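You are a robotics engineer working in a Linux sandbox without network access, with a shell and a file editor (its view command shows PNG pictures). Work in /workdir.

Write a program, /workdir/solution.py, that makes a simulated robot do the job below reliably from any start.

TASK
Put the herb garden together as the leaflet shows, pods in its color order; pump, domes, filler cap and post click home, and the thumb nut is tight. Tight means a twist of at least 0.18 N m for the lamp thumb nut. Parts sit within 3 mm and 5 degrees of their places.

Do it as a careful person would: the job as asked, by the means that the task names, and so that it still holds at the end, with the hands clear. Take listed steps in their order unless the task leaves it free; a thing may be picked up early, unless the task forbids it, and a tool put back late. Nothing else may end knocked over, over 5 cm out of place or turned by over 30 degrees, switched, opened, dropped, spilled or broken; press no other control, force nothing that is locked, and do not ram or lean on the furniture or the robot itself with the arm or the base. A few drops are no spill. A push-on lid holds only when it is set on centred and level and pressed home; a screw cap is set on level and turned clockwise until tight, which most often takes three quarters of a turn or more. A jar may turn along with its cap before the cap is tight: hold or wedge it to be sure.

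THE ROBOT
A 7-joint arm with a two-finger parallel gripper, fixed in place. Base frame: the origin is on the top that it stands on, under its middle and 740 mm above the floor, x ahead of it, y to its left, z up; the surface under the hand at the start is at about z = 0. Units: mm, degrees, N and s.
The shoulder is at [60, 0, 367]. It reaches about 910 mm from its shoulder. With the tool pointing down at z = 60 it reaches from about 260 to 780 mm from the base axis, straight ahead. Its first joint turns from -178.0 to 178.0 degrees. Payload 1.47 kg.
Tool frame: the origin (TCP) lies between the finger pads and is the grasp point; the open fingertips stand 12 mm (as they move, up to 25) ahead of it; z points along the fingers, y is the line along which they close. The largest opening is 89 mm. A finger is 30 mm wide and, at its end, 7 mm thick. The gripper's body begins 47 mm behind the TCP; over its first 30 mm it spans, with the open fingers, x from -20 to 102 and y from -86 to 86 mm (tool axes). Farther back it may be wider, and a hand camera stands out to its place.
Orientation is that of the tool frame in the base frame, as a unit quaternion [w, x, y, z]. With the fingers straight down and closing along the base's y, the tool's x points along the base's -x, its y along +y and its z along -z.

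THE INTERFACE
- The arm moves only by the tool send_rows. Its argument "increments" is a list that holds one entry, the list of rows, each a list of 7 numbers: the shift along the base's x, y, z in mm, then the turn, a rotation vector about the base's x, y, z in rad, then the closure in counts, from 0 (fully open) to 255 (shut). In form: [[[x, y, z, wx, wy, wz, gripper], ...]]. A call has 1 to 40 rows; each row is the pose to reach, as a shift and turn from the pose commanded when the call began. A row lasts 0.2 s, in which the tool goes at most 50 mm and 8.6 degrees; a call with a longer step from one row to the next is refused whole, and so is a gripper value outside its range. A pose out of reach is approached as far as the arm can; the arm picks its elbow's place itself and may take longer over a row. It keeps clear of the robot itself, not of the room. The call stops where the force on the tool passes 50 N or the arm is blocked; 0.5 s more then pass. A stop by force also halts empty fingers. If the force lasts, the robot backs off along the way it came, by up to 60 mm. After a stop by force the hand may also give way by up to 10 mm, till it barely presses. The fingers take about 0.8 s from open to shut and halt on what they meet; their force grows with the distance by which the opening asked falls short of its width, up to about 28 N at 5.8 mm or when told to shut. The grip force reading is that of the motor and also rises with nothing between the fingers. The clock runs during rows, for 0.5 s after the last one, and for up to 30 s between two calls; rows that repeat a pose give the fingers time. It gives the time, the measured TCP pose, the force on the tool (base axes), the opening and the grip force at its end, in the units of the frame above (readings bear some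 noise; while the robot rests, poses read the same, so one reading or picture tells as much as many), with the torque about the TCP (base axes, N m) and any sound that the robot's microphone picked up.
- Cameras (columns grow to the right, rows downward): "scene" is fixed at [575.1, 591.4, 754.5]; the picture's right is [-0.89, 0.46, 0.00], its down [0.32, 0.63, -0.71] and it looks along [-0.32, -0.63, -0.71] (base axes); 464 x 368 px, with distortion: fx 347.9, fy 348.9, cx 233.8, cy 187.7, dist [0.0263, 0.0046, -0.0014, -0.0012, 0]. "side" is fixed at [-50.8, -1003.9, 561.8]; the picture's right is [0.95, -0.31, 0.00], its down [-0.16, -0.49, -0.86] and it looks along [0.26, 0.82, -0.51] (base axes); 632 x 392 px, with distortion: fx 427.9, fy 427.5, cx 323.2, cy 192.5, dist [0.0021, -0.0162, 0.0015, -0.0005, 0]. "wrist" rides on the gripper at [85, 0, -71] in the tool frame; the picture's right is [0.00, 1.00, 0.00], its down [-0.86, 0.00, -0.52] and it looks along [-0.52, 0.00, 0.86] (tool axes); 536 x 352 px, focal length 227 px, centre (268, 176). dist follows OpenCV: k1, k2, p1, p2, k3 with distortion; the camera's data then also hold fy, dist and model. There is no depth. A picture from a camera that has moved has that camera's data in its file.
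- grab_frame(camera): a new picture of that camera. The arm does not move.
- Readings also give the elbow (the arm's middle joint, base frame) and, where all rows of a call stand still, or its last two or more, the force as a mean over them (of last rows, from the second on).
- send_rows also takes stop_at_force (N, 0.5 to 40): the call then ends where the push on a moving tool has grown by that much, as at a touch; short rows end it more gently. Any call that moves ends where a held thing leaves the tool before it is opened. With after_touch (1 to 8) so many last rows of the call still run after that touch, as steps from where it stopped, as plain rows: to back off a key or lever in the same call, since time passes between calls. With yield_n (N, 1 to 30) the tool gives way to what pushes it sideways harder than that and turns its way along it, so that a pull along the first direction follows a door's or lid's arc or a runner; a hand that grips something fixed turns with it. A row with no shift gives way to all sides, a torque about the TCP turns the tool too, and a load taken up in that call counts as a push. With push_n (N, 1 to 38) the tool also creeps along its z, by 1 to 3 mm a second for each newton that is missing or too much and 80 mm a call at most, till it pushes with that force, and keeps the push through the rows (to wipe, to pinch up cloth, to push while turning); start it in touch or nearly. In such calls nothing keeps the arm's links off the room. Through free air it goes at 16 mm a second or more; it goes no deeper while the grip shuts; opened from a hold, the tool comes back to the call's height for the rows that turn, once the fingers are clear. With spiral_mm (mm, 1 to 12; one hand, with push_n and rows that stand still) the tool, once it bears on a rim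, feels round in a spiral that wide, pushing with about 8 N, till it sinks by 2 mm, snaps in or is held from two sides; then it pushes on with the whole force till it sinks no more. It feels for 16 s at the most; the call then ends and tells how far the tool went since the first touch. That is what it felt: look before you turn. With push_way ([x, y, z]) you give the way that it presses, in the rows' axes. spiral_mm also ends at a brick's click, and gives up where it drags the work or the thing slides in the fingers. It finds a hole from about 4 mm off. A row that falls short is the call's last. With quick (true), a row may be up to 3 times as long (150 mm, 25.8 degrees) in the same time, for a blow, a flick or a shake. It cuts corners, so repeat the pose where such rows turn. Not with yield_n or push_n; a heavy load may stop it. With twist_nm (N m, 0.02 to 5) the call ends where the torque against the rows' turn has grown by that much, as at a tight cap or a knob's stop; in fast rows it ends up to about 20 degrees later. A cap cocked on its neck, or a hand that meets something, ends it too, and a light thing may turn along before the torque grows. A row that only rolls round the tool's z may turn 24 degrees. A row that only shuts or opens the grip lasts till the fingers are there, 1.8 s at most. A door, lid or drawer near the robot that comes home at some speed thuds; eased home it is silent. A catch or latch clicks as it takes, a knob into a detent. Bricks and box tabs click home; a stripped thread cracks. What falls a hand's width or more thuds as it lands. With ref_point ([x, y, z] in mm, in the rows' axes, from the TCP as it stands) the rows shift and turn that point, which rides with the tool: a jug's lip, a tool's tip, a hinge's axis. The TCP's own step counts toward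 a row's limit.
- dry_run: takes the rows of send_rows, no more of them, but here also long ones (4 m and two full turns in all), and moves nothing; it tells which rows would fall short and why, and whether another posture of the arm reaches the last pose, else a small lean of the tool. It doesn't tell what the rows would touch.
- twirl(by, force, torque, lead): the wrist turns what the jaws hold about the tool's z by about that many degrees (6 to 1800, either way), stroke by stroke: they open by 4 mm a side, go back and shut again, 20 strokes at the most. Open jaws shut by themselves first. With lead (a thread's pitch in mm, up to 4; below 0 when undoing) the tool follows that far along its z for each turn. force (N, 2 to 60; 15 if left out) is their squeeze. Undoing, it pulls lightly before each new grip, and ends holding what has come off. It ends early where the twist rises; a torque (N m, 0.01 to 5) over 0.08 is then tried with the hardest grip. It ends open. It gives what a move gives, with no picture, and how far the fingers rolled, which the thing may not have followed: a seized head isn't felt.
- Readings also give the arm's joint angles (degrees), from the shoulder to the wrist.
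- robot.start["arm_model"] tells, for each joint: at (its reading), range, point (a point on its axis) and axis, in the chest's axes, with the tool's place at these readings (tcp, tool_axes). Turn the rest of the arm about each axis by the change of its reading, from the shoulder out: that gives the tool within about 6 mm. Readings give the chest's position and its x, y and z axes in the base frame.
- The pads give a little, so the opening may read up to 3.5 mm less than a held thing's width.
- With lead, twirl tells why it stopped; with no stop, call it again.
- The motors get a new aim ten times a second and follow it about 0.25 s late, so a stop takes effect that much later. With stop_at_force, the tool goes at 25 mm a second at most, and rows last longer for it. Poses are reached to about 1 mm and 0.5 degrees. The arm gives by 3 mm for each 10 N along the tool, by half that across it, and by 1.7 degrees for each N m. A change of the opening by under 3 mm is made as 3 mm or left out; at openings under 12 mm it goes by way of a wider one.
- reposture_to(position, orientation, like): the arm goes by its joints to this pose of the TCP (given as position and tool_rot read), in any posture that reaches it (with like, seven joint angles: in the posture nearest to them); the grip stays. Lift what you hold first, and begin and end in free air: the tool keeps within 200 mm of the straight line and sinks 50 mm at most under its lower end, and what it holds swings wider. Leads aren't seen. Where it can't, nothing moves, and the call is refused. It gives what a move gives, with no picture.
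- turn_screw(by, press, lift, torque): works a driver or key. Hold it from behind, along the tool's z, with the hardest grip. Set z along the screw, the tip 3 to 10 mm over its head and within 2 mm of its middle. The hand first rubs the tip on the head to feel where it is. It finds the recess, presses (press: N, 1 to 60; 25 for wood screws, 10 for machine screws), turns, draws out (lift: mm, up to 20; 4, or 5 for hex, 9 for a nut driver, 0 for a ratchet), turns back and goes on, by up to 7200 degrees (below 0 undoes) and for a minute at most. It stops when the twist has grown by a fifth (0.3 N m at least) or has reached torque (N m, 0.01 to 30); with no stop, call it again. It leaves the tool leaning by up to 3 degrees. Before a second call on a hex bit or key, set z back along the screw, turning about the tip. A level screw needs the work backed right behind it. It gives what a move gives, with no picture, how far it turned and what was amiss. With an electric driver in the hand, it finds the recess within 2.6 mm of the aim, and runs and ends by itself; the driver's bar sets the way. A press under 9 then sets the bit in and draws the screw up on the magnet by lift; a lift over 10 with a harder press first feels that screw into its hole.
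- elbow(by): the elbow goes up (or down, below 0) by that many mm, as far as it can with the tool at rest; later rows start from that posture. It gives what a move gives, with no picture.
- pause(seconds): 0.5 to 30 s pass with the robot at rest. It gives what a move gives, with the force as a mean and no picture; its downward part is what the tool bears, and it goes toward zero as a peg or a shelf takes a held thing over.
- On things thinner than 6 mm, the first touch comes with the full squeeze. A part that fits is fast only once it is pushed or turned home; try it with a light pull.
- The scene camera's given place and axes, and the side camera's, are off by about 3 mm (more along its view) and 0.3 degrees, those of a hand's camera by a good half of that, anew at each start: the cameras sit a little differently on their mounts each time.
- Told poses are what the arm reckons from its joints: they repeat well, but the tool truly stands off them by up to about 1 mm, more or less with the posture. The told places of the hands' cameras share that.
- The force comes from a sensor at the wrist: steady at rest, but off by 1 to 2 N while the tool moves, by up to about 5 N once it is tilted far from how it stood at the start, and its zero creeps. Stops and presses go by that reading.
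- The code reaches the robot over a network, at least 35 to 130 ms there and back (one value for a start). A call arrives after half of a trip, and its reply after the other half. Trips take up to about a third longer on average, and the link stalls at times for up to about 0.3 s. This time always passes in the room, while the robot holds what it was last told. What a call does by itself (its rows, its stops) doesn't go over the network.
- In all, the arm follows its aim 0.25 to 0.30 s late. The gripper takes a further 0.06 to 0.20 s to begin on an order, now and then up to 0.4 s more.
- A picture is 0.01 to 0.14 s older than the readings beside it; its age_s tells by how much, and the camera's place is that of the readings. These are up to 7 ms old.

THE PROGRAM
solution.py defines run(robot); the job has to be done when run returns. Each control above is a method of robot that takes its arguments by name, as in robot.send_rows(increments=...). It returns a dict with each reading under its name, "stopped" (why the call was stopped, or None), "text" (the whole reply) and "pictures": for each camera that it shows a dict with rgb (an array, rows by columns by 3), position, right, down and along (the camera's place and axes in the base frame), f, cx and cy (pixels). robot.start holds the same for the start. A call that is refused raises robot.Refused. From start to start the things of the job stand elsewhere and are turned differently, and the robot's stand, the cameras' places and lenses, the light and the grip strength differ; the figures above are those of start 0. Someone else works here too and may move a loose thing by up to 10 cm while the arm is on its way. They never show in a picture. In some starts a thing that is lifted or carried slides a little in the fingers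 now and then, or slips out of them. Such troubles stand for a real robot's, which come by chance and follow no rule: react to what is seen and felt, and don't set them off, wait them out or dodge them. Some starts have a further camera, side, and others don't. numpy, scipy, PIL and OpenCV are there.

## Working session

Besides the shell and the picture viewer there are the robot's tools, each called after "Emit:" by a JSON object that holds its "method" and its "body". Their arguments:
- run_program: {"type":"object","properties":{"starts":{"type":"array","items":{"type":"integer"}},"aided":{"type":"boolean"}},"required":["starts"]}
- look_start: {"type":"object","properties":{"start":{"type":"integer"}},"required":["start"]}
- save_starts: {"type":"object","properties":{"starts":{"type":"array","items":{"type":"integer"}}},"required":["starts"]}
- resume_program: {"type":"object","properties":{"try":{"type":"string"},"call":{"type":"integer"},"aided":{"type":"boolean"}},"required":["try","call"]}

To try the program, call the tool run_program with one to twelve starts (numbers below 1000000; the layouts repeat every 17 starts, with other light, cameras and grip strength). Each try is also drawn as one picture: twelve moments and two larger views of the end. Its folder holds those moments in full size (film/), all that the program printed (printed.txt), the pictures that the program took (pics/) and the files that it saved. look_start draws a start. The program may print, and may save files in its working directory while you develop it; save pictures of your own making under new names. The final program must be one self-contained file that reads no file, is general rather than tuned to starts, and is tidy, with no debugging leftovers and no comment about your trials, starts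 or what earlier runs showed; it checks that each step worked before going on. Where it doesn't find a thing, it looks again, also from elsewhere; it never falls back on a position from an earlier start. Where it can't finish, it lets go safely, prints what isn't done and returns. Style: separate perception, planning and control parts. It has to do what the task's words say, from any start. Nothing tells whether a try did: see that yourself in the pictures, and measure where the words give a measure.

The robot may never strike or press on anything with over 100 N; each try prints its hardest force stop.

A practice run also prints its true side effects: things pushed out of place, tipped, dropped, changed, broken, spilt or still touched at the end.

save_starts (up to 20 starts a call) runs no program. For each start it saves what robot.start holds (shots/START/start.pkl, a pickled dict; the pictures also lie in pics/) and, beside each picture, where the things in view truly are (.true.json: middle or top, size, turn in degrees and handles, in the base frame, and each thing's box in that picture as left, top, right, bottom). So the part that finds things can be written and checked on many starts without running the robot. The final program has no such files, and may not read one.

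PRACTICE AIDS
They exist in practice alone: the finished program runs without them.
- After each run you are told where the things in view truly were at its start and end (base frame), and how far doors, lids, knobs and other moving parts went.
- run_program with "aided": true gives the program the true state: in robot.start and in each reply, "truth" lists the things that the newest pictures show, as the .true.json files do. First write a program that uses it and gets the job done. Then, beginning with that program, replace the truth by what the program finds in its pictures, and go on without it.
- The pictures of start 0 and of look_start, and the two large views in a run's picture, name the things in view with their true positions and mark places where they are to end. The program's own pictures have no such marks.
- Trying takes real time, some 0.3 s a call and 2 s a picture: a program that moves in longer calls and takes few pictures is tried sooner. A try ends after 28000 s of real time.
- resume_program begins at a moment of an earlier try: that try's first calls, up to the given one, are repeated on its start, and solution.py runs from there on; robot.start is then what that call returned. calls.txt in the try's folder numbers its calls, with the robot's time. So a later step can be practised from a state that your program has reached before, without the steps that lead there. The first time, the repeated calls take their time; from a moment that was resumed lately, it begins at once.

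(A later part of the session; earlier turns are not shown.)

```bash
cd /workdir && cat src/b_geom.py src/b_kit.py
```

```text
# =============================================================================
# 1. Geometry
# =============================================================================

UP = np.array([0.0, 0.0, 1.0])


def turn(axis, degrees):
    """Rotation matrix about one of the axes 'x', 'y', 'z'."""
    c, s = np.cos(np.radians(degrees)), np.sin(np.radians(degrees))
    i, j = {"x": (1, 2), "y": (2, 0), "z": (0, 1)}[axis]
    rot = np.eye(3)
    rot[i, i], rot[i, j], rot[j, i], rot[j, j] = c, -s, s, c
    return rot


def pose(place=(0, 0, 0), rot=None):
    out = np.eye(4)
    out[:3, 3] = place
    if rot is not None:
        out[:3, :3] = rot
    return out


def upright(x, y, z=0.0, yaw=0.0):
    return pose((x, y, z), turn("z", yaw))


def inverse(frame):
    return pose(-frame[:3, :3].T @ frame[:3, 3], frame[:3, :3].T)


def carry(frame, points):
    """Points given in a frame, expressed in that frame's parent."""
    return np.asarray(points, float) @ frame[:3, :3].T + frame[:3, 3]


def shifted(frame, by):
    return pose(frame[:3, 3] + by, frame[:3, :3])


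def raised(frame, height):
    return shifted(frame, height * UP)


def nudge(twist):
    """Small motion from three shifts (mm) and a rotation vector (degrees)."""
    return pose(twist[:3], cv2.Rodrigues(np.radians(np.asarray(twist[3:6], float)))[0])


def rotvec(rot):
    return Rotation.from_matrix(rot).as_rotvec()


def yaw_of(frame):
    return float(np.degrees(np.arctan2(frame[1, 0], frame[0, 0])))


def lean_of(frame):
    return float(np.degrees(np.arccos(np.clip(frame[2, 2], -1, 1))))


def wrap(angle, period=360.0):
    return (angle + period / 2) % period - period / 2


def unit(vectors):
    return vectors / np.maximum(np.linalg.norm(vectors, axis=-1, keepdims=True), 1e-9)


def apart(a, b):
    """Level distance between two poses."""
    return float(np.linalg.norm(a[:2, 3] - b[:2, 3]))


def close(a, b, tolerance):
    """Whether two poses lie within a tolerance (mm, and half as many degrees) of each other."""
    error = inverse(a) @ b
    return max(np.linalg.norm(error[:3, 3]), 2 * np.degrees(np.linalg.norm(rotvec(error[:3, :3])))) < tolerance


def span(low, high, step):
    """Evenly spaced values from low to high, at most a step apart."""
    return np.linspace(low, high, int(np.ceil((high - low) / step - 1e-9)) + 1)


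class Shape:
    """A thing's model: solids that hide and block, and edges that show in pictures."""

    def __init__(self):
        self.boxes = []     # (middle, half sizes, paint)
        self.cones = []     # (x, y, r0, z0, r1, z1, paint), upright frustums
        self.limbs = []     # the cones whose outline counts as an edge
        self.fillets = []   # (radius, z, rounding), the rounded rims of tops about the z axis
        self.bores = []     # (x, y, radius, z), mouths of holes
        self.points = np.zeros((0, 3))
        self.tangents = np.zeros((0, 3))
        self.backs = np.zeros((0, 3))   # an edge shows only while the face with this normal is turned away
        self.paint = None

    def painted(self, paint):
        """Sets the paint of the solids that follow."""
        self.paint = paint
        return self

    def box(self, length, width, z0, z1, x=0.0, y=0.0):
        self.boxes.append((np.array([x, y, (z0 + z1) / 2]), np.array([length, width, z1 - z0]) / 2, self.paint))
        return self

    def cone(self, r0, z0, r1, z1, x=0.0, y=0.0, limb=0):
        self.cones.append((x, y, r0, z0, r1, z1, self.paint))
        if limb:
            self.limbs.append((x, y, r0, z0, r1, z1, limb))
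        return self

    def fillet(self, radius, z, rounding):
        self.fillets.append((radius, z, rounding))
        return self

    def bore(self, radius, z, x=0.0, y=0.0):
        self.bores.append((x, y, radius, z))
        return self

    def edge(self, points, tangents, back=(0, 0, 0)):
        self.points = np.vstack([self.points, points])
        self.tangents = np.vstack([self.tangents, np.broadcast_to(tangents, points.shape)])
        self.backs = np.vstack([self.backs, np.broadcast_to(back, points.shape)])
        return self

    def line(self, a, b, count=8, back=(0, 0, 0)):
        a, b = np.array(a, float), np.array(b, float)
        along = 0.08 + 0.84 * (np.arange(count)[:, None] + 0.5) / count
        return self.edge(a + along * (b - a), unit(b - a), back)

    def frame(self, length, width, z, x=0.0, y=0.0, counts=(5, 5), contour=0):
        """The four edges of a level rectangle. With a contour of 1 (a top's rim) or -1 (a hollow's rim) they
        count only where they stand against what is behind them."""
        a, b = length / 2, width / 2
        for s in (-1, 1):
            self.line((x - a, y + s * b, z), (x + a, y + s * b, z), counts[0], (0, s * contour, 0))
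            self.line((x + s * a, y - b, z), (x + s * a, y + b, z), counts[1], (s * contour, 0, 0))
        return self

    def corners(self, length, width, z0, z1, x=0.0, y=0.0, count=4):
        """The four upright edges of a box."""
        for a, b in itertools.product((-length / 2, length / 2), (-width / 2, width / 2)):
            self.line((x + a, y + b, z0), (x + a, y + b, z1), count)
        return self

    def ring(self, radius, z, x=0.0, y=0.0, count=32):
        angle = 2 * np.pi * (np.arange(count) + 0.5) / count
        c, s, zero = np.cos(angle), np.sin(angle), np.zeros(count)
        return self.edge(np.c_[x + radius * c, y + radius * s, zero + z], np.c_[-s, c, zero])

    def outline(self, eye):
        """Edge points and tangents for an eye at the given place in the thing's frame."""
        showing = ((eye - self.points) * self.backs).sum(axis=1) <= 0
        points, tangents = [self.points[showing]], [self.tangents[showing]]
        for x, y, r0, z0, r1, z1, count in self.limbs:
            away = max(np.hypot(eye[0] - x, eye[1] - y), 1e-6)
            cosine = (r0 + (r1 - r0) / (z1 - z0) * (eye[2] - z0)) / away
            along = (np.arange(count)[:, None] + 0.5) / count
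            for side in (-1, 1) if abs(cosine) < 1 else ():
                angle = np.arctan2(eye[1] - y, eye[0] - x) + side * np.arccos(cosine)
                c, s = np.cos(angle), np.sin(angle)
                a, b = np.array([x + r0 * c, y + r0 * s, z0]), np.array([x + r1 * c, y + r1 * s, z1])
                points.append(a + along * (b - a))
                tangents.append(np.tile(unit(b - a), (count, 1)))
        for radius, z, rounding in self.fillets:
            angle = np.radians(np.arange(0, 360, 7.5))
            outward = np.c_[np.cos(angle), np.sin(angle), 0 * angle]
            across, above = outward @ eye - (radius - rounding), eye[2] - (z - rounding)
            for side in (-1, 1):
                spread = np.arccos(rounding / np.maximum(np.hypot(across, above), rounding))
                slope = wrap(np.arctan2(above, across) + side * spread, 2 * np.pi)
                normals = np.cos(slope)[:, None] * outward + np.sin(slope)[:, None] * UP
                rim = (radius - rounding) * outward + (z - rounding) * UP + rounding * normals
                real = (slope > 0) & (slope < np.pi / 2)
                points.append(rim[real])
                tangents.append(unit(np.cross(normals, eye - rim))[real])
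        return np.vstack(points), np.vstack(tangents)

    def skin(self, step):
        """Points on the solids' surfaces, about a step apart, and the paint of each."""
        patches = []
        for middle, half, paint in self.boxes:
            grid = np.stack(np.meshgrid(*(span(-h, h, step) for h in half)), axis=-1).reshape(-1, 3)
            patches.append((middle + grid[(np.abs(grid) > half - 1e-6).any(axis=1)], paint))
        for x, y, r0, z0, r1, z1, paint in self.cones:
            levels = span(z0, z1, step)
            circles = list(zip(np.interp(levels, (z0, z1), (r0, r1)), levels))
            circles += [(r, z) for rim, z in ((r0, z0), (r1, z1)) for r in span(0, rim, step)[:-1]]
            for radius, z in circles:
                angle = span(0, 2 * np.pi, min(step / max(radius, 1e-6), 0.8))[:-1] if radius else np.zeros(1)
                patches.append((np.c_[x + radius * np.cos(angle), y + radius * np.sin(angle), z + 0 * angle], paint))
        points = np.vstack([patch for patch, _ in patches])
        paints = np.array([paint for patch, paint in patches for _ in patch], object)
        outside = self.distance(points) > -0.3
        return points[outside], paints[outside]

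    def hides(self, points, eye, grow=-0.3):
        """Which of the points (in the thing's frame) this shape hides from the eye."""
        way = eye - points
        way = np.where(np.abs(way) < 1e-9, 1e-9, way)
        hidden = np.zeros(len(points), bool)
        for middle, half, _ in self.boxes:
            a, b = (middle - half - grow - points) / way, (middle + half + grow - points) / way
            first, last = np.minimum(a, b).max(axis=1), np.maximum(a, b).min(axis=1)
            hidden |= np.maximum(first, 0) < np.minimum(last, 1)
        for x, y, r0, z0, r1, z1, _ in self.cones:
            a, b = (z0 - grow - points[:, 2]) / way[:, 2], (z1 + grow - points[:, 2]) / way[:, 2]
            first, last = np.maximum(np.minimum(a, b), 0), np.minimum(np.maximum(a, b), 1)
            slope = (r1 - r0) / (z1 - z0)
            radius, widen = r0 + grow + slope * (points[:, 2] - z0), slope * way[:, 2]
            off = points[:, :2] - (x, y)
            square = (way[:, :2] ** 2).sum(axis=1) - widen ** 2
            linear = (off * way[:, :2]).sum(axis=1) - radius * widen
            rest = (off ** 2).sum(axis=1) - radius ** 2
            deepest = np.clip(-linear / np.where(np.abs(square) < 1e-9, 1e-9, square), first, last)
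            for t in (first, last, deepest):
                hidden |= (first < last) & (square * t * t + 2 * linear * t + rest < 0)
        return hidden

    def distance(self, points):
        """Distance of points (in the thing's frame) from the solids, below 0 inside."""
        beyond = [np.abs(points - middle) - half for middle, half, _ in self.boxes]
        for x, y, r0, z0, r1, z1, _ in self.cones:
            radius = np.interp(points[:, 2], (z0, z1), (r0, r1))
            beyond.append(np.c_[np.hypot(points[:, 0] - x, points[:, 1] - y) - radius,
                                np.abs(points[:, 2] - (z0 + z1) / 2) - (z1 - z0) / 2])
        return np.min([np.linalg.norm(np.maximum(out, 0), axis=1) + np.minimum(out.max(axis=1), 0)
                       for out in beyond], axis=0)

    def bounds(self):
        """Lowest and highest corner of the box round all solids."""
        corners = [middle + s * half for middle, half, _ in self.boxes for s in (-1, 1)]
        for x, y, r0, z0, r1, z1, _ in self.cones:
            r = max(r0, r1)
            corners += [(x - r, y - r, z0), (x + r, y + r, z1)]
        return np.min(corners, axis=0), np.max(corners, axis=0)


class Kind:
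    """A sort of thing: its shape, its symmetry, where the fingers may take it, and how it comes to rest.

    period   turn about its z after which it looks the same (0 if it is round)
    bands    (heading, width, x, y, lowest, highest): the jaws close to that width across that
             heading, on the line x, y between those heights
    spares   further bands, which do for moving it about but not for fitting it
    topples  (axis, degrees) by which it may lie turned after a fall
    stance   its pose when it stands as the kit is laid out
    """

    def __init__(self, name, shape, period=360, bands=(), spares=(), topples=(), stance=np.eye(4)):
        self.name, self.shape, self.period = name, shape, period
        self.bands, self.spares, self.topples, self.stance = bands, spares, topples, stance
        self.low, self.high = shape.bounds()
        self.middle = (self.low + self.high) / 2
        self.radius = float(np.linalg.norm(self.high - self.low)) / 2

    def rests(self):
        """Its poses at rest over the table: the stance, then the toppled ones."""
        toppled = [pose(rot=turn(axis, degrees)) for axis, degrees in self.topples]
        return [self.stance, *(raised(frame, -carry(frame, self.shape.skin(3)[0])[:, 2].min()) for frame in toppled)]

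    def skin(self):
        return self.shape.skin(np.clip(self.radius / 8, 5, 14))[0]

    def spins(self):
        """The turns about its z that leave it the same."""
        return [upright(0, 0, 0, yaw) for yaw in np.arange(0, 360, self.period or 15)]


class Thing:
    """A thing of some kind at some pose."""

    def __init__(self, kind, frame):
        self.kind, self.pose = kind, frame

    @property
    def middle(self):
        return carry(self.pose, self.kind.middle)

    @property
    def stands(self):
        return self.pose[2, 2] > 0.9

    @property
    def rest(self):
        """The number of its kind's rest that is nearest to how it lies."""
        return int(np.argmax([max((rest @ spin)[2, :3] @ self.pose[2, :3] for spin in self.kind.spins)
                              for rest in self.kind.rests]))

    def distance(self, points):
        return self.kind.shape.distance(carry(inverse(self.pose), points))

    def hides(self, points, eye, grow=-0.3):
        back = inverse(self.pose)
        return self.kind.shape.hides(carry(back, points), carry(back, eye), grow)


POD_PLACES = (-108.0, -36.0, 36.0, 108.0)
POD_ROW, FRONT_ROW, SOCKET = 22.0, -35.0, 81.0
POLE = np.array([-110.0, 175.0])
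POD_COLOURS = ("green", "purple", "yellow", "red")


def tank_shape():
    shape = Shape().painted("white").box(307, 126, 0, 11).box(32, 32, 0, 86, y=SOCKET).bore(10, 86, y=SOCKET)
    for s in (-1, 1):
        shape.box(309, 4, 3, 87.3, y=s * 63).box(4, 129, 3, 87.3, x=s * 153)
    shape.painted(None).box(124, 1, 23, 57, y=-65)
    for s in (-1, 1):
        for length, width, x, y, counts in ((39, 2.8, 0, s * 20.1 - 5, (5, 0)), (2.8, 23.4, s * 28, -5, (0, 4))):
            shape.box(length, width, 11, 15.9, x, y).frame(length, width, 15.9, x, y, counts, contour=1)
            shape.frame(length, width, 11, x, y, counts, contour=-1)
        shape.line((s * 59.7, -65.3, 25.7), (s * 59.7, -65.3, 54.4), 5)
        shape.line((-60, -65.3, 40 + s * 14.4), (60, -65.3, 40 + s * 14.4), 10)
    shape.frame(310.2, 130.2, 87.3, counts=(24, 12), contour=1).frame(302, 122.1, 87.3, counts=(24, 12), contour=-1)
    shape.frame(306, 125.6, 0, counts=(12, 0), contour=-1).corners(32, 32, 0, 86, y=SOCKET)
    return shape.frame(32, 32, 86, y=SOCKET, contour=1).frame(20.6, 20.6, 86, y=SOCKET)


def deck_shape():
    shape = Shape().painted("grey").box(310, 130, 9, 13).box(60, 12, 13, 35, y=FRONT_ROW)
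    shape.painted(None).box(300, 120, 0, 9)
    for x, y, radius in [(x, POD_ROW, 18.7) for x in POD_PLACES] + [(-108, FRONT_ROW, 6.8), (108, FRONT_ROW, 11.1)]:
        shape.bore(radius, 13, x, y).ring(radius, 13, x, y, count=int(radius + 8))
    return shape.frame(310, 130, 13, counts=(24, 12)).frame(59, 11, 35, y=FRONT_ROW, counts=(6, 2))


def lamp_shape():
    shape = Shape().painted("white").box(260, 48, 0, 16, y=-59).box(24, 20, 0, 16, y=-25.5).box(32, 32, 0, 24)
    shape.frame(259, 47, 15.5, y=-59, counts=(16, 6)).frame(259, 47, 0.5, y=-59, counts=(16, 6))
    return shape.bore(7, 24).frame(32, 32, 24).frame(15, 15, 24, counts=(4, 4)).frame(32, 32, 0).corners(32, 32, 0, 24)


def pump_shape():
    shape = Shape().painted("dark").box(52, 36, 1.2, 29).box(49, 33, 0, 30)
    shape.frame(51.2, 35.4, 29.4, counts=(10, 8)).frame(51.2, 35.4, 0.8, counts=(10, 8)).corners(51, 35, 0, 29)
    return shape.painted("teal").cone(4.3, 30, 4.3, 40, limb=2).ring(4.2, 40, count=12)


def basket_shape():
    shape = Shape().painted("black").cone(14, 0, 18, 42, limb=8).cone(24.5, 42, 24.5, 45).cone(20, 45, 20, 57, limb=3)
    return shape.ring(14, 0).ring(24.5, 42, count=40).ring(24.5, 45, count=40).ring(19.4, 57.3).ring(16.8, 57.5)


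def pod_shape(colour):
    shape = Shape().painted("brown").cone(11, 0, 14, 50, limb=10).ring(10.8, 0)
    return shape.painted(colour).cone(15, 50, 15, 64, limb=4).ring(15, 50).ring(15, 64)


def dome_shape():
    shape = Shape().painted("sky").cone(23.5, 0, 23.5, 25.5, limb=8).cone(23.5, 25.5, 20, 33.5).cone(20, 33.5, 12, 36.9)
    return shape.fillet(23.5, 37, 11.5).ring(23.6, 0, count=48).ring(23.6, 4.2, count=48)


def cap_shape():
    shape = Shape().painted("blue").cone(10.5, 0, 10.5, 8.6, limb=2).cone(16, 8.6, 16, 21.8, limb=4)
    return shape.cone(16, 21.8, 14.2, 24).ring(10.5, 0, count=20).ring(16, 8.6).ring(16, 21.8).ring(14.2, 24)


def gauge_shape():
    shape = Shape().cone(4, 0, 7, 8).cone(11.1, 60.5, 11.1, 63).painted("white").cone(7, 8, 7, 60.5, limb=10)
    shape.ring(7, 8, count=20).ring(11.1, 61, count=24).ring(11.1, 63, count=16).ring(6.3, 98.5, count=20)
    for z in (72, 81, 90):
        shape.ring(6.3, z, count=10)
    return shape.painted("orange").cone(6.3, 63, 6.3, 98.5, limb=6)


def nut_shape():
    shape = Shape().painted("grey").cone(15, 0, 15, 18.7, limb=4).cone(15, 18.7, 12.1, 22)
    return shape.ring(15, 0).ring(15, 18.7).ring(12.1, 22).ring(4.6, 0, count=16)


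def post_shape():
    shape = Shape().painted("metal").box(20, 20, 0, 166.5).box(14, 14, 167.5, 190.4)
    shape.painted("sky").box(20, 20, 166.5, 167.5).box(14, 14, 190.4, 191.4).cone(3.8, 191.4, 3.8, 203.5, limb=2)
    shape.corners(19.5, 19.5, 0, 167.5, count=12).frame(19.5, 19.5, 167.5).frame(19.5, 19.5, 0, counts=(10, 10))
    return shape.corners(13.5, 13.5, 167.5, 191.6).frame(13.5, 13.5, 191.6, counts=(4, 4)).ring(3, 204, count=12)


def holder_shape():
    shape = Shape().box(120, 60, 0, 38, x=30).box(36, 36, 38, 62)
    shape.frame(120, 60, 38, x=30, counts=(12, 8)).frame(120, 60, 0, x=30, counts=(12, 8))
    return shape.corners(120, 60, 0, 38, x=30).frame(36, 36, 62).corners(36, 36, 38, 62, count=3)


def rack_shape():
    shape = Shape().box(232, 48, 0, 30)
    for x in RACK_PLACES:
        shape.ring(13, 30, x, count=20).bore(13, 30, x)
    return shape.frame(232, 48, 30, counts=(16, 5)).frame(232, 48, 0, counts=(16, 5))


def stand_shape():
    """The robot's own plate, foot, column and pole."""
    shape = Shape().box(280, 350, 58, 100, y=45).cone(130, 0, 130, 22).cone(100, 22, 100, 58)
    return shape.cone(66, 100, 66, 430, x=60).cone(30, 100, 30, 1200, *POLE)


def fingertip(opening):
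    """How far the fingertips stand ahead of the TCP."""
    return float(np.sqrt(55 ** 2 - (opening / 2 - 9) ** 2) - 30)


@functools.lru_cache(maxsize=None)
def gripper_kind(opening):
    """The gripper and its camera in the tool's frame, for an opening in whole mm."""
    shape, tip, inner = Shape(), fingertip(opening), opening / 2
    knuckle = max(inner + 42, 62)
    for s in (-1, 1):
        shape.box(30, 7.5, tip - 16, tip, y=s * (inner + 3.75)).box(30, 10, tip - 40, tip - 16, y=s * (inner + 5))
        shape.box(24, 22, tip - 62, tip - 38, y=s * (inner + 13)).box(20, 36, -66, tip - 55, y=s * (inner + 24))
    shape.box(18, 2 * knuckle, -80, -52).box(48, 104, -77, -47, x=3).box(74, 104, -150, -77)
    shape.box(24, 40, -125, -80, x=-46).box(50, 40, -112, -84, x=55)
    return Kind("gripper", shape.box(36, 42, -105, -60, x=94))


def open_fingers_shape():
    """The edges of the fully open fingers that stand out against the background, in the tool's frame."""
    shape = Shape().box(74, 104, -150, -77)
    for s in (-1, 1):
        shape.line((-14, s * 44.2, -22), (-14, s * 44.2, 6)).line((-11, s * 44.45, 11), (9, s * 44.45, 11))
        shape.line((14, s * 53.65, -26), (14, s * 53.65, -8)).line((14, s * 47.3, 12), (14, s * 51, 12), 5)
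    return shape


RACK_PLACES = (-88.5, -29.5, 29.5, 88.5)
RACK_FLOOR = 5.0
LEAFLET_SIZE = (422.0, 302.0)

TANK = Kind("tank", tank_shape())
DECK = Kind("deck", deck_shape(), 360, [(heading, 12, x, FRONT_ROW, 16, 35) for heading in (0, 180) for x in (0, -16, 16)],
            [(heading, 60, 0, FRONT_ROW, 16, 35) for heading in (90, 270)])
LAMP = Kind("lamp", lamp_shape(), 360, [(heading, 32, 0, 0, 4, 24) for heading in (90, 270)],
            [(heading, 48, 0, -59, 3, 16) for heading in (0, 180)])
PUMP = Kind("pump", pump_shape(), 180, [(0, 36, 0, 0, 15, 30), (90, 52, 0, 0, 12, 30)],
            [(0, 36, 0, 0, 4, 24), (90, 52, 0, 0, 4, 24)], [("x", 90), ("y", 90), ("x", 145)])
BASKET = Kind("basket", basket_shape(), 0, [(0, 40, 0, 0, 46.5, 57)], [(0, 34, 0, 0, 12, 30)], [("y", 79), ("y", 180)])
PODS = {colour: Kind(colour + " pod", pod_shape(colour), 0, [(0, 30, 0, 0, 54.5, 64)], [(0, 27, 0, 0, 20, 40)],
                     [("y", 85.4), ("y", 180)]) for colour in POD_COLOURS}
DOME = Kind("dome", dome_shape(), 0, [(0, 47, 0, 0, 6, 24)], [], [("y", 90), ("y", 180)])
CAP = Kind("filler cap", cap_shape(), 0, [(0, 32, 0, 0, 10.5, 22)], [(0, 32, 0, 0, 8.8, 15)],
           [("y", 90), ("y", 57.4), ("y", 180)])
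NUT = Kind("thumb nut", nut_shape(), 0, [(0, 30, 0, 0, 4, 18)], [(0, 30, 0, 0, 1, 10), (0, 30, 0, 0, 11, 19)],
           [("y", 90), ("y", 180)])
GAUGE = Kind("gauge", gauge_shape(), 0, [(0, 15, 0, 0, 74, 98)], [], [("y", 85.5)], upright(0, 0, 8))
POST = Kind("post", post_shape(), 90, [(0, 20, 0, 0, 144, 167)], [(0, 20, 0, 0, 95, 120)], [("y", 90)], upright(0, 0, 42))
HOLDER = Kind("holder", holder_shape())
RACK = Kind("rack", rack_shape(), 180)
RACK_HOLE = Kind("hole", Shape().painted("hole").cone(13, 29.5, 13, 30).ring(13, 30), 0)
LEAFLET = Kind("leaflet", Shape().painted("print").box(*LEAFLET_SIZE, -3, 0).frame(*LEAFLET_SIZE, 0, counts=(30, 24)),
               stance=pose((0, 0, 134.5), turn("x", 60)))
LEAFLET_PROP = Kind("leaflet's prop", Shape().box(LEAFLET_SIZE[0], 45, 0, 266, y=97).box(LEAFLET_SIZE[0], 75, 0, 130, y=38))
WALL = Kind("wall", Shape().box(4000, 200, -100, 1500, y=100))
OPEN_FINGERS = Kind("fingers", open_fingers_shape())
STAND = Kind("stand", stand_shape())
TABLE = Kind("table", Shape().box(4000, 4000, -100, 0))

# How many there are of each kind.
KIT = {LEAFLET: 1, TANK: 1, DECK: 1, LAMP: 1, PUMP: 1, BASKET: 4, **{pod: 1 for pod in PODS.values()},
       DOME: 4, CAP: 1, NUT: 1, GAUGE: 1, POST: 1, RACK: 1, HOLDER: 1}
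LARGE, SMALL = (LEAFLET, TANK, DECK, LAMP), (PUMP, BASKET, *PODS.values(), DOME, CAP, NUT)
IN_HOLDER = {POST: POST.stance, GAUGE: upright(65, 0) @ GAUGE.stance}

# The heights of the flat tops on which a part may rest.
FLOORS = {TABLE: (0.0,), TANK: (11.0, 87.3), DECK: (13.0,), LAMP: (16.0,), RACK: (RACK_FLOOR, 30.0), HOLDER: (38.0,)}

# Where the leaflet's fifth panel draws the pods' caps, on the sheet.
LEAFLET_PODS = np.array([(-169.0, 5.0, 0), (-155.3, 0.3, 0), (-141.6, -4.4, 0), (-127.9, -9.1, 0)])
```

```bash
cd /workdir && cat src/c_perc.py
```

```text
# =============================================================================
# 2. Perception
# =============================================================================

# Each paint's range of hue (None: neutral), saturation and brightness.
PAINTS = {
    "white": (None, (-1, 0.17), (0.36, 2)),
    "grey": (None, (-1, 0.19), (0.11, 0.58)),
    "dark": (None, (-1, 0.24), (0.05, 0.42)),
    "black": (None, (-1, 0.42), (-1, 0.21)),
    "metal": (None, (-1, 0.28), (0.15, 2)),
    "brown": (None, (-1, 2), (-1, 0.27)),
    "hole": (None, (-1, 2), (-1, 0.3)),
    "wood": ((24, 43), (0.3, 0.78), (0.1, 2)),
    "lit wood": ((24, 43), (0.3, 0.72), (0.2, 2)),
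    "shade": (None, (-1, 0.24), (0.27, 2)),
    "sky": ((160, 228), (0.05, 0.42), (0.36, 2)),
    "blue": ((205, 240), (0.45, 2), (0.12, 2)),
    "teal": ((155, 196), (0.3, 2), (0.12, 2)),
    "green": ((95, 148), (0.33, 2), (0.15, 2)),
    "purple": ((252, 310), (0.27, 2), (0.15, 2)),
    "yellow": ((43, 66), (0.58, 2), (0.25, 2)),
    "red": ((-14, 14), (0.42, 2), (0.2, 2)),
    "orange": ((14, 31), (0.63, 2), (0.25, 2)),
}
IN_SHADE = {"white": "shade"}       # what a paint may look like where little light falls
WOOD_TINT = np.array([1.29, 1.0, 0.64])


def within(values, low, high, softness):
    """1 well inside a range, 0 well outside of it."""
    return np.clip(np.minimum(values - low, high - values) / (2 * softness) + 0.5, 0, 1)


def paint_map(rgb, paint):
    """How well each pixel of a picture (values 0 to 1) fits a paint."""
    if paint == "print":    # white with fine lines all over it
        paper = paint_map(rgb, "white")
        lines = cv2.morphologyEx(rgb[..., 1], cv2.MORPH_BLACKHAT, np.ones((5, 5), np.uint8)) > 0.06
        inked = cv2.GaussianBlur(np.float32(lines) * cv2.dilate(paper, np.ones((5, 5), np.uint8)), (0, 0), 14)
        return np.minimum(inked / 0.05, 1) * np.minimum(2 * cv2.GaussianBlur(paper, (0, 0), 4), 1)
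    hue, saturation, value = cv2.split(cv2.cvtColor(rgb, cv2.COLOR_RGB2HSV))
    saturation = saturation * value / (value + 0.03)
    hues, saturations, values = PAINTS[paint]
    if hues is None:    # shade is bluish, so a cool tint counts for less
        fit, saturation = 1.0, saturation * (1 - 0.55 * within(hue, 150, 260, 15))
    else:
        half = (hues[1] - hues[0]) / 2
        fit = within(wrap(hue - hues[0] - half), -half, half, 3)
    return fit * within(saturation, *saturations, 0.04) * within(value, *values, 0.04)


class Mount:
    """What is learnt about the hand camera: how it sits against what it is told to, and its colour balance."""

    def __init__(self):
        self.error = np.zeros(6)
        self.balance = np.ones(3, np.float32)

    def balance_on_wood(self, pictures):
        """Takes the colour cast out, by the wooden top that fills much of the pictures."""
        pixels = np.vstack([np.asarray(picture["rgb"], np.float32)[::4, ::4].reshape(-1, 3) for picture in pictures])
        hue, saturation, value = cv2.cvtColor(pixels[None], cv2.COLOR_RGB2HSV)[0].T
        wood = pixels[(hue > 15) & (hue < 50) & (saturation > 0.35) & (value > 50)]
        if len(wood) > 500:
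            self.balance = np.clip(WOOD_TINT / np.median(wood / wood[:, 1:2], axis=0), 0.8, 1.25).astype(np.float32)


class View:
    """One picture of the hand camera, with the gripper as it stood."""

    def __init__(self, picture, tool, opening, mount):
        axes = np.c_[picture["right"], picture["down"], picture["along"]]
        self.told = pose(picture["position"], Rotation.from_matrix(axes).as_matrix())
        self.focal, self.centre = picture["f"], np.array([picture["cx"], picture["cy"]]) - 0.5
        self.rgb = np.minimum(np.asarray(picture["rgb"], np.float32) / 255 * mount.balance, 1)
        self.lab = cv2.GaussianBlur(cv2.cvtColor(self.rgb, cv2.COLOR_RGB2Lab), (0, 0), 0.6)
        self.size = np.array(self.rgb.shape[1::-1])
        self.tool, self.mount = tool, mount
        self.gripper = Thing(gripper_kind(round(opening)), tool)
        self.framed = np.zeros(self.rgb.shape[:2], bool)
        self.framed[2:-16, 2:-2] = True
        self.open = self.framed & ~self._covered()
        self.maps = {}

    @property
    def camera(self):
        return self.told @ nudge(self.mount.error)

    @property
    def eye(self):
        return self.camera[:3, 3]

    def from_tool(self):
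        """The same view with the tool's frame in place of the base frame."""
        own = copy.copy(self)
        own.told, own.tool, own.gripper = inverse(self.tool) @ self.told, np.eye(4), Thing(self.gripper.kind, np.eye(4))
        return own

    def _covered(self):
        """Mask of the pixels that show the gripper."""
        width, height = self.size
        columns, rows = np.meshgrid(np.arange(0, width, 2) + 0.5, np.arange(0, height, 2) + 0.5)
        rays = np.c_[(np.c_[columns.ravel(), rows.ravel()] - self.centre) / self.focal, np.ones(rows.size)]
        back = inverse(self.tool) @ self.camera
        covered = self.gripper.kind.shape.hides(carry(back, 400 * rays), carry(back, 25 * rays), 1.0)
        return cv2.resize(covered.reshape(rows.shape).astype(np.uint8), (width, height), None, 0, 0, 0).astype(bool)

    def project(self, points):
        camera = self.camera
        local = (np.asarray(points) - camera[:3, 3]) @ camera[:3, :3]
        return self.focal * local[..., :2] / np.maximum(local[..., 2:], 1e-3) + self.centre

    def index(self, points):
        """Row and column of the pixels that show the points; those outside fall on the masked border."""
        pixels = np.clip(self.project(points) + 0.5, 0, self.size - 1).astype(np.int32)
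        return pixels[..., 1], pixels[..., 0]

    def shows(self, points):
        return self.open[self.index(points)]

    def fit_of(self, paints):
        """How well each pixel fits any of the paints; 0 where the gripper is."""
        if paints not in self.maps:
            if len(self.maps) > 5:
                self.maps.clear()
            self.maps[paints] = np.max([paint_map(self.rgb, paint) for paint in paints], axis=0) * self.open
        return self.maps[paints]

    def sample(self, image, pixels):
        pixels = pixels.astype(np.float32)
        return cv2.remap(image, pixels[..., 0], pixels[..., 1], cv2.INTER_CUBIC, borderMode=cv2.BORDER_REPLICATE)


# ---- Measuring a pose by edges ----------------------------------------------

def hidden_by(things, target, points, eye):
    """Which of the points on a target some of the things hide from the eye."""
    hidden = np.zeros(len(points), bool)
    way = target.middle - eye
    for thing in things:
        nearest = eye + np.clip((thing.middle - eye) @ way / (way @ way), 0, 1) * way
        if np.linalg.norm(thing.middle - nearest) < thing.kind.radius + target.kind.radius:
            hidden |= thing.hides(points, eye, -0.3 if thing is target else 0.3)
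    return hidden


class Edges:
    """A thing's edge points as one view should show them, and the picture's edges near each."""

    def __init__(self, view, thing, others, on_gripper=False):
        camera = view.camera
        eye = camera[:3, 3]
        points, tangents = thing.kind.shape.outline(carry(inverse(thing.pose), eye))
        points, tangents = carry(thing.pose, points), tangents @ thing.pose[:3, :3].T
        depth = (points - eye) @ camera[:3, 2]
        along = view.project(points + tangents) - view.project(points)
        keep = (depth > 30) & (np.linalg.norm(along, axis=1) * depth > 0.25 * view.focal)
        keep &= view.framed[view.index(points)]
        if not on_gripper:
            behind = keep & ~view.shows(points)
            keep[behind] = (depth[behind] < 135) & ~view.gripper.hides(points[behind], eye, -1.5)
        keep[keep] = ~hidden_by([thing, *(other for other in others if other is not thing)], thing, points[keep], eye)
        self.view, self.points, self.tangents = view, points[keep], tangents[keep]
        self.pixels, self.along = view.project(self.points), unit(along[keep])
        self.normals = np.c_[-self.along[:, 1], self.along[:, 0]]
        local = np.c_[view.focal * self.normals, -(self.normals * (self.pixels - view.centre)).sum(axis=1)]
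        self.slopes = (local / depth[keep, None]) @ camera[:3, :3].T

    def gains(self, frame):
        """Pixels that each point moves across its edge for each mm and degree along and about a frame's axes."""
        moments = np.cross(self.points - frame[:3, 3], self.slopes)
        return np.c_[self.slopes @ frame[:3, :3], np.radians(moments @ frame[:3, :3])]

    def marks(self, reach):
        """Offsets (pixels) and strengths (0 to 1) of the picture's edges across each point."""
        steps = np.arange(-reach - 1, reach + 1.1, 0.5)
        if not len(self.points):
            return np.zeros((2, 0, len(steps) - 4))
        line = self.pixels[:, None] + steps[:, None] * self.normals[:, None]
        left, middle, right = (self.view.sample(self.view.lab, line + s * self.along[:, None]) for s in (-1, 0, 1))
        mean = (left + middle + right) / 3
        across = np.linalg.norm(mean[:, 2:] - mean[:, :-2], axis=2)
        along = np.linalg.norm(right - left, axis=2)[:, 2:-2] / 2
        before, here, after = across[:, :-2], across[:, 1:-1] + 1e-6, across[:, 2:]
        offsets = steps[2:-2] + 0.25 * np.clip((after - before) / np.maximum(2 * here - before - after, 1e-6), -1, 1)
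        strongest = cv2.dilate(here, np.ones((1, 11), np.uint8))
        strength = here ** 2 / (here ** 2 + 2.0 ** 2) * np.clip(1 - (along / here) ** 2, 0, 1)
        strength *= np.minimum(2.5 * here / strongest, 1) ** 2
        return offsets, strength * ((here >= after) & (here > before))


def nearest_marks(edges, width):
    """Offset and weight of the picture's edge that each point belongs to."""
    offsets, strengths = (np.vstack(part) for part in zip(*(e.marks(3) for e in edges)))
    weights = strengths * np.exp(-0.5 * (offsets / width) ** 2)
    best = np.arange(len(weights)), weights.argmax(axis=1)
    return offsets[best], weights[best]


def best_shift(edges, frame, doubt):
    """Tries a grid of motions within the doubt; gives the one that lies best on edges and the grid's steps."""
    gains = np.vstack([e.gains(frame) for e in edges])
    gain = np.sqrt((gains ** 2).mean(axis=0)) * 1.5
    counts = np.minimum(np.floor(gain * doubt / 0.8), 8).astype(int)
    counts[np.argsort(gain * doubt)[:3]] = 0
    steps = doubt / np.maximum(counts, 1)
    grid = np.array(list(itertools.product(*(np.arange(-n, n + 1) for n in counts)))) * steps
    moves = grid @ gains.T
    reach = int(min(np.abs(moves).max() + 2, 40))
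    width = max(0.7, 0.5 * (gain * steps * (counts > 0)).max())
    strengths = np.vstack([e.marks(reach)[1] for e in edges])
    spread = np.zeros_like(strengths)
    for shift in range(-int(5 * width), int(5 * width) + 1):
        spread = np.maximum(spread, np.roll(strengths, shift, axis=1) * np.exp(-0.5 * (shift / 2 / width) ** 2))
    columns = np.clip(np.round(2 * (moves + reach)), 0, spread.shape[1] - 1).astype(int)
    scores = spread[np.arange(len(gains)), columns].mean(axis=1)
    scores -= 0.02 * ((grid / np.maximum(doubt, 1e-9)) ** 2).sum(axis=1)
    return grid[scores.argmax()], np.where(counts > 0, steps, doubt), width


class Fit:
    """How a model lies on the pictures: the share of its edge points that met an edge, their number, and
    how far (mm) the frame's origin may be off."""

    def __init__(self, support=0.0, count=0, spread=np.inf):
        self.support, self.count, self.spread = support, count, spread


def align(things, views, others, frame, doubt):
    """Moves a rigid group of things onto the pictures' edges.

    doubt tells how far (mm, degrees) the group may be off along and about the frame's axes.
    """
    doubt, moved = np.array(doubt, float), np.zeros(6)
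    starts = [thing.pose for thing in things]

    def edges_after(motion):
        for thing, start in zip(things, starts):
            thing.pose = frame @ nudge(motion) @ inverse(frame) @ start
        return [Edges(view, thing, [*things, *others]) for view in views for thing in things]

    left, width = doubt, np.inf
    for _ in range(3):
        edges = edges_after(moved)
        if sum(len(e.points) for e in edges) < 8:
            return Fit()
        if width > 0.7:
            shift, left, width = best_shift(edges, frame @ pose(moved[:3]), left)
            moved = moved + shift
    stiffness = np.diag((0.6 / np.maximum(doubt, 1e-4)) ** 2)
    for width in (1.2, 0.8, 0.6):
        edges = edges_after(moved)
        if sum(len(e.points) for e in edges) < 8:
            return Fit()
        gains = np.vstack([e.gains(frame @ pose(moved[:3])) for e in edges])
        offsets, weights = nearest_marks(edges, width)
        normal = gains.T @ (gains * weights[:, None]) + stiffness
        moved = moved + np.linalg.solve(normal, gains.T @ (weights * offsets) - stiffness @ moved)
    edges_after(moved)
    return Fit(weights.mean(), len(weights), 0.5 * np.sqrt(np.linalg.eigvalsh(np.linalg.inv(normal)[:3, :3]).max()))


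def likeness_of(thing, view, others):
    """A kind that has a thing's edges exactly where a view shows them, in the tool's frame. The edges that
    other things hide stay as they are modelled."""
    edges, shape = Edges(view, thing, []), Shape().box(0, 0, 0, 0)
    offsets, weights = nearest_marks([edges], 1.0)
    hidden = hidden_by(others, thing, edges.points, view.eye)
    points = edges.points + edges.slopes * (offsets * ~hidden / (edges.slopes ** 2).sum(axis=1))[:, None]
    keep = hidden | (weights > 0.25)
    shape.edge(carry(inverse(view.tool), points[keep]), edges.tangents[keep] @ view.tool[:3, :3])
    return Kind(thing.kind.name, shape)


def level_frame(thing):
    return pose(thing.middle)


def level_doubt(thing, shift, degrees):
    """Doubt about a thing that rests on something level; a standing round one has no turn to find."""
    spins = thing.kind.period == 0 and abs(thing.pose[2, 2]) > 0.9
    return shift, shift, 0, 0, 0, 0 if spins else degrees


def calibrate(mount, things, views, others):
    """Finds the camera's mounting error from the open fingers and from things that many views show."""
    prior = np.r_[0.2 / np.array([2, 2, 2.5, 0.25, 0.25, 0.25]), np.full(3 * len(things), 0.02)]
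    for width, finger_width in ((2.5, 0), (1.5, 0), (1.0, 0), (0.7, 0), (0.7, 2), (0.6, 1.2), (0.6, 0.8), (0.6, 0.6)):
        sights = [(Edges(view, thing, others), width, number) for number, thing in enumerate(things) for view in views]
        if finger_width:
            sights += [(Edges(view, Thing(OPEN_FINGERS, view.tool), [], True), finger_width, None) for view in views[::2]]
        normal, pull = np.diag(prior ** 2), -prior ** 2 * np.r_[mount.error, np.zeros(3 * len(things))]
        for edges, reach, number in sights:
            gains = np.zeros((len(edges.points), len(prior)))
            gains[:, :6] = -edges.gains(edges.view.camera)
            if number is not None:
                gains[:, 6 + 3 * number:9 + 3 * number] = edges.gains(level_frame(things[number]))[:, (0, 1, 5)]
            offsets, weights = nearest_marks([edges], reach)
            normal, pull = normal + gains.T @ (gains * weights[:, None]), pull + gains.T @ (weights * offsets)
        step = np.linalg.solve(normal, pull)
        mount.error = mount.error + step[:6]
        for thing, (x, y, yaw) in zip(things, step[6:].reshape(-1, 3)):
            frame = level_frame(thing)
            thing.pose = frame @ upright(x, y, 0, yaw) @ inverse(frame) @ thing.pose


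# ---- Finding things by their paint ------------------------------------------

def painted_part(kind):
    """The kind without its unpainted solids, and without those that mirror the table while it stands."""
    shape = Shape()
    shape.boxes = [box for box in kind.shape.boxes if box[-1] not in (None, "metal")]
    shape.cones = [cone for cone in kind.shape.cones if cone[-1]]
    return Kind(kind.name, shape)


class Template:
    """A kind in its stance, with its middle over the origin: spots that show its paints, and spots round it that don't."""

    def __init__(self, kind):
        painted, rest, rng = painted_part(kind), kind.stance, np.random.default_rng(0)
        middle = carry(rest, painted.middle)
        self.kind, self.rest = kind, shifted(rest, (-middle[0], -middle[1], 0))
        self.middle, self.radius = np.array([0, 0, middle[2]]), painted.radius
        self.period = kind.period if abs(rest[2, 2]) > 0.99 else 360
        thing = Thing(painted, self.rest)
        points, paints = painted.shape.skin(np.clip(self.radius / 16, 2.5, 9))
        keep = np.ones(len(points), bool)
        for x, y, radius, _ in kind.shape.bores:
            keep &= np.hypot(points[:, 0] - x, points[:, 1] - y) > radius + 2
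        points, paints = carry(self.rest, points[keep]), paints[keep]
        nudges = 1.2 * np.array([(1, 0, 0), (-1, 0, 0), (0, 1, 0), (0, -1, 0)])
        on_top = ~thing.hides(points, 1e5 * UP) & np.all([self._over(thing, points + n) for n in nudges], axis=0)

        def some(spots, count):
            return spots[rng.permutation(len(spots))[:count]]

        tops = [paint for paint in sorted(set(paints[on_top])) if (paints[on_top] == paint).sum() > 1]
        self.paints = tuple(sorted(set(paints)))
        self.groups = [((paint,), some(points[on_top & (paints == paint)], 30), 0.55 / len(tops)) for paint in tops]
        self.groups.append((self.paints, some(self.middle + 0.9 * (points - self.middle), 40), 0.45))
        margin = max(9, self.radius / 8)
        around = points[rng.integers(len(points), size=3000)] + rng.uniform(-margin, margin, (3000, 3)) * (1, 1, 0)
        around = around[(thing.distance(around) > 0.4 * margin) & ~self._over(thing, around)]
        slants = [turn("z", heading) @ (250, 0, 500) for heading in range(0, 360, 45)]
        backed = np.sum([thing.hides(around - slant, around + slant) for slant in slants], axis=0)
        around = around[backed <= np.median(backed)]
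        self.groups.append((tuple(tops), some(around, 50), -0.6))
        if kind.shape.bores:
            mouths = carry(self.rest, [(x, y, z) for x, y, _, z in kind.shape.bores])
            rims = [(x, y, z) + (radius + 3) * turn("z", heading)[:, 0]
                    for x, y, radius, z in kind.shape.bores for heading in range(0, 360, 60)]
            self.groups += [(tuple(tops), mouths, -0.25), (tuple(tops), carry(self.rest, rims), 0.25)]
        self.width = float(np.ptp(points[:, :2], axis=0).min())

    @staticmethod
    def _over(thing, points):
        """Which points lie over or under the thing."""
        return thing.hides(points * (1, 1, 0) - 5 * UP, 1e5 * UP, 0.0)

    def pose_at(self, place, yaw):
        return pose(place, turn("z", yaw)) @ self.rest

    def sights(self, places, views, others):
        """For each view: the places at which it may show the thing, and how much it counts there."""
        result, middles = [], places + self.middle
        for view in views:
            eye = view.eye
            if self.radius > 60:
                near = unit(middles - eye) @ view.camera[:3, 2] > 0.5
            else:
                near = view.shows(middles)
                for thing in others:
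                    near[near] = ~thing.hides(middles[near], eye)
            if near.any():
                result.append((view, near, (300 / np.linalg.norm(middles[near] - eye, axis=1)) ** 3))
        return result

    def match(self, places, yaw, sights, groups=None):
        """How well the views' colours fit the thing at each of the places; about 0.8 for a true one."""
        score = np.zeros(len(places))
        for paints, spots, share in groups or self.groups:
            fitting, shown = np.full(len(places), 0.005 if share < 0 else 0.0), np.full(len(places), 0.01)
            for view, near, weight in sights:
                index = view.index(places[near, None] + spots @ turn("z", yaw).T)
                fitting[near] += weight * view.fit_of(paints)[index].mean(axis=1)
                shown[near] += weight * view.open[index].mean(axis=1)
            score += share * fitting / shown
        return score

    def proposals(self, views, others, places, step, count):
        """The best matches among a grid of places, as (match, pose)."""
        core = self.middle + 0.2 * self.width * np.array([(1, 0, 0), (-1, 0, 0), (0, 1, 0), (0, -1, 0), (0, 0, 0)])
        places = places[self.match(places, 0, self.sights(places, views, []), [(self.paints, core, 1.0)]) > 0.25]
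        sights = self.sights(places, views, others)
        turn_step = float(np.clip(np.degrees(1.6 * step / self.radius), 6, 20))
        yaws = np.arange(0, self.period or 1, turn_step)
        matches = np.array([self.match(places, yaw, sights) for yaw in yaws])
        found = []
        while matches.size and len(found) < count and matches.max() > 0.2:
            row, column = np.unravel_index(matches.argmax(), matches.shape)
            found.append(self._sharpen(places[column], yaws[row], step, turn_step, views, others))
            close = np.linalg.norm(places - places[column], axis=1) < 0.6 * self.width
            matches[np.ix_(np.abs(wrap(yaws - yaws[row], self.period or 360)) < 40, close)] = 0
        return found

    def _sharpen(self, place, yaw, step, turn_step, views, others):
        shifts = np.linspace(-step, step, 5)
        places = place + np.array([(x, y, 0) for x in shifts for y in shifts])
        sights = self.sights(places, views, others)
        yaws = yaw + np.linspace(-turn_step, turn_step, 5) if self.period else [0.0]
        matches = np.array([self.match(places, one, sights) for one in yaws])
        row, column = np.unravel_index(matches.argmax(), matches.shape)
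        return matches.max(), self.pose_at(places[column], yaws[row])


@functools.lru_cache(maxsize=None)
def template_of(kind):
    return Template(kind)


class Sighting:
    """A thing that the pictures may show, and how good the evidence is."""

    def __init__(self, thing, match, fit):
        self.thing, self.match, self.fit = thing, match, fit
        self.score = match + fit.support


def grid_of(centre, radius, step):
    """Level grid of places round a centre."""
    line = span(-radius, radius, step)
    grid = np.stack(np.meshgrid(line, line, [0.0]), axis=-1).reshape(-1, 3)
    return centre + grid[np.hypot(grid[:, 0], grid[:, 1]) <= radius]


def views_of(thing, views):
    return [view for view in views if view.shows(carry(thing.pose, thing.kind.skin[::7])).any()]


def search(template, views, scene, count):
    """Sightings of a kind that stands on the table as the kit is laid out, best first."""
    step, others = float(np.clip(template.width / 8, 3.5, 16)), scene.blinds
    places = scene.vacant(grid_of(np.zeros(3), 1000, step))
    sightings = []
    for match, frame in template.proposals(views, others, places, step, count):
        thing = Thing(template.kind, frame)
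        doubt = level_doubt(thing, max(1.5 * step, template.radius / 5), 8)
        sightings.append(Sighting(thing, match, align([thing], views_of(thing, views), others, level_frame(thing), doubt)))
    return sorted(sightings, key=lambda sighting: -sighting.score)
```

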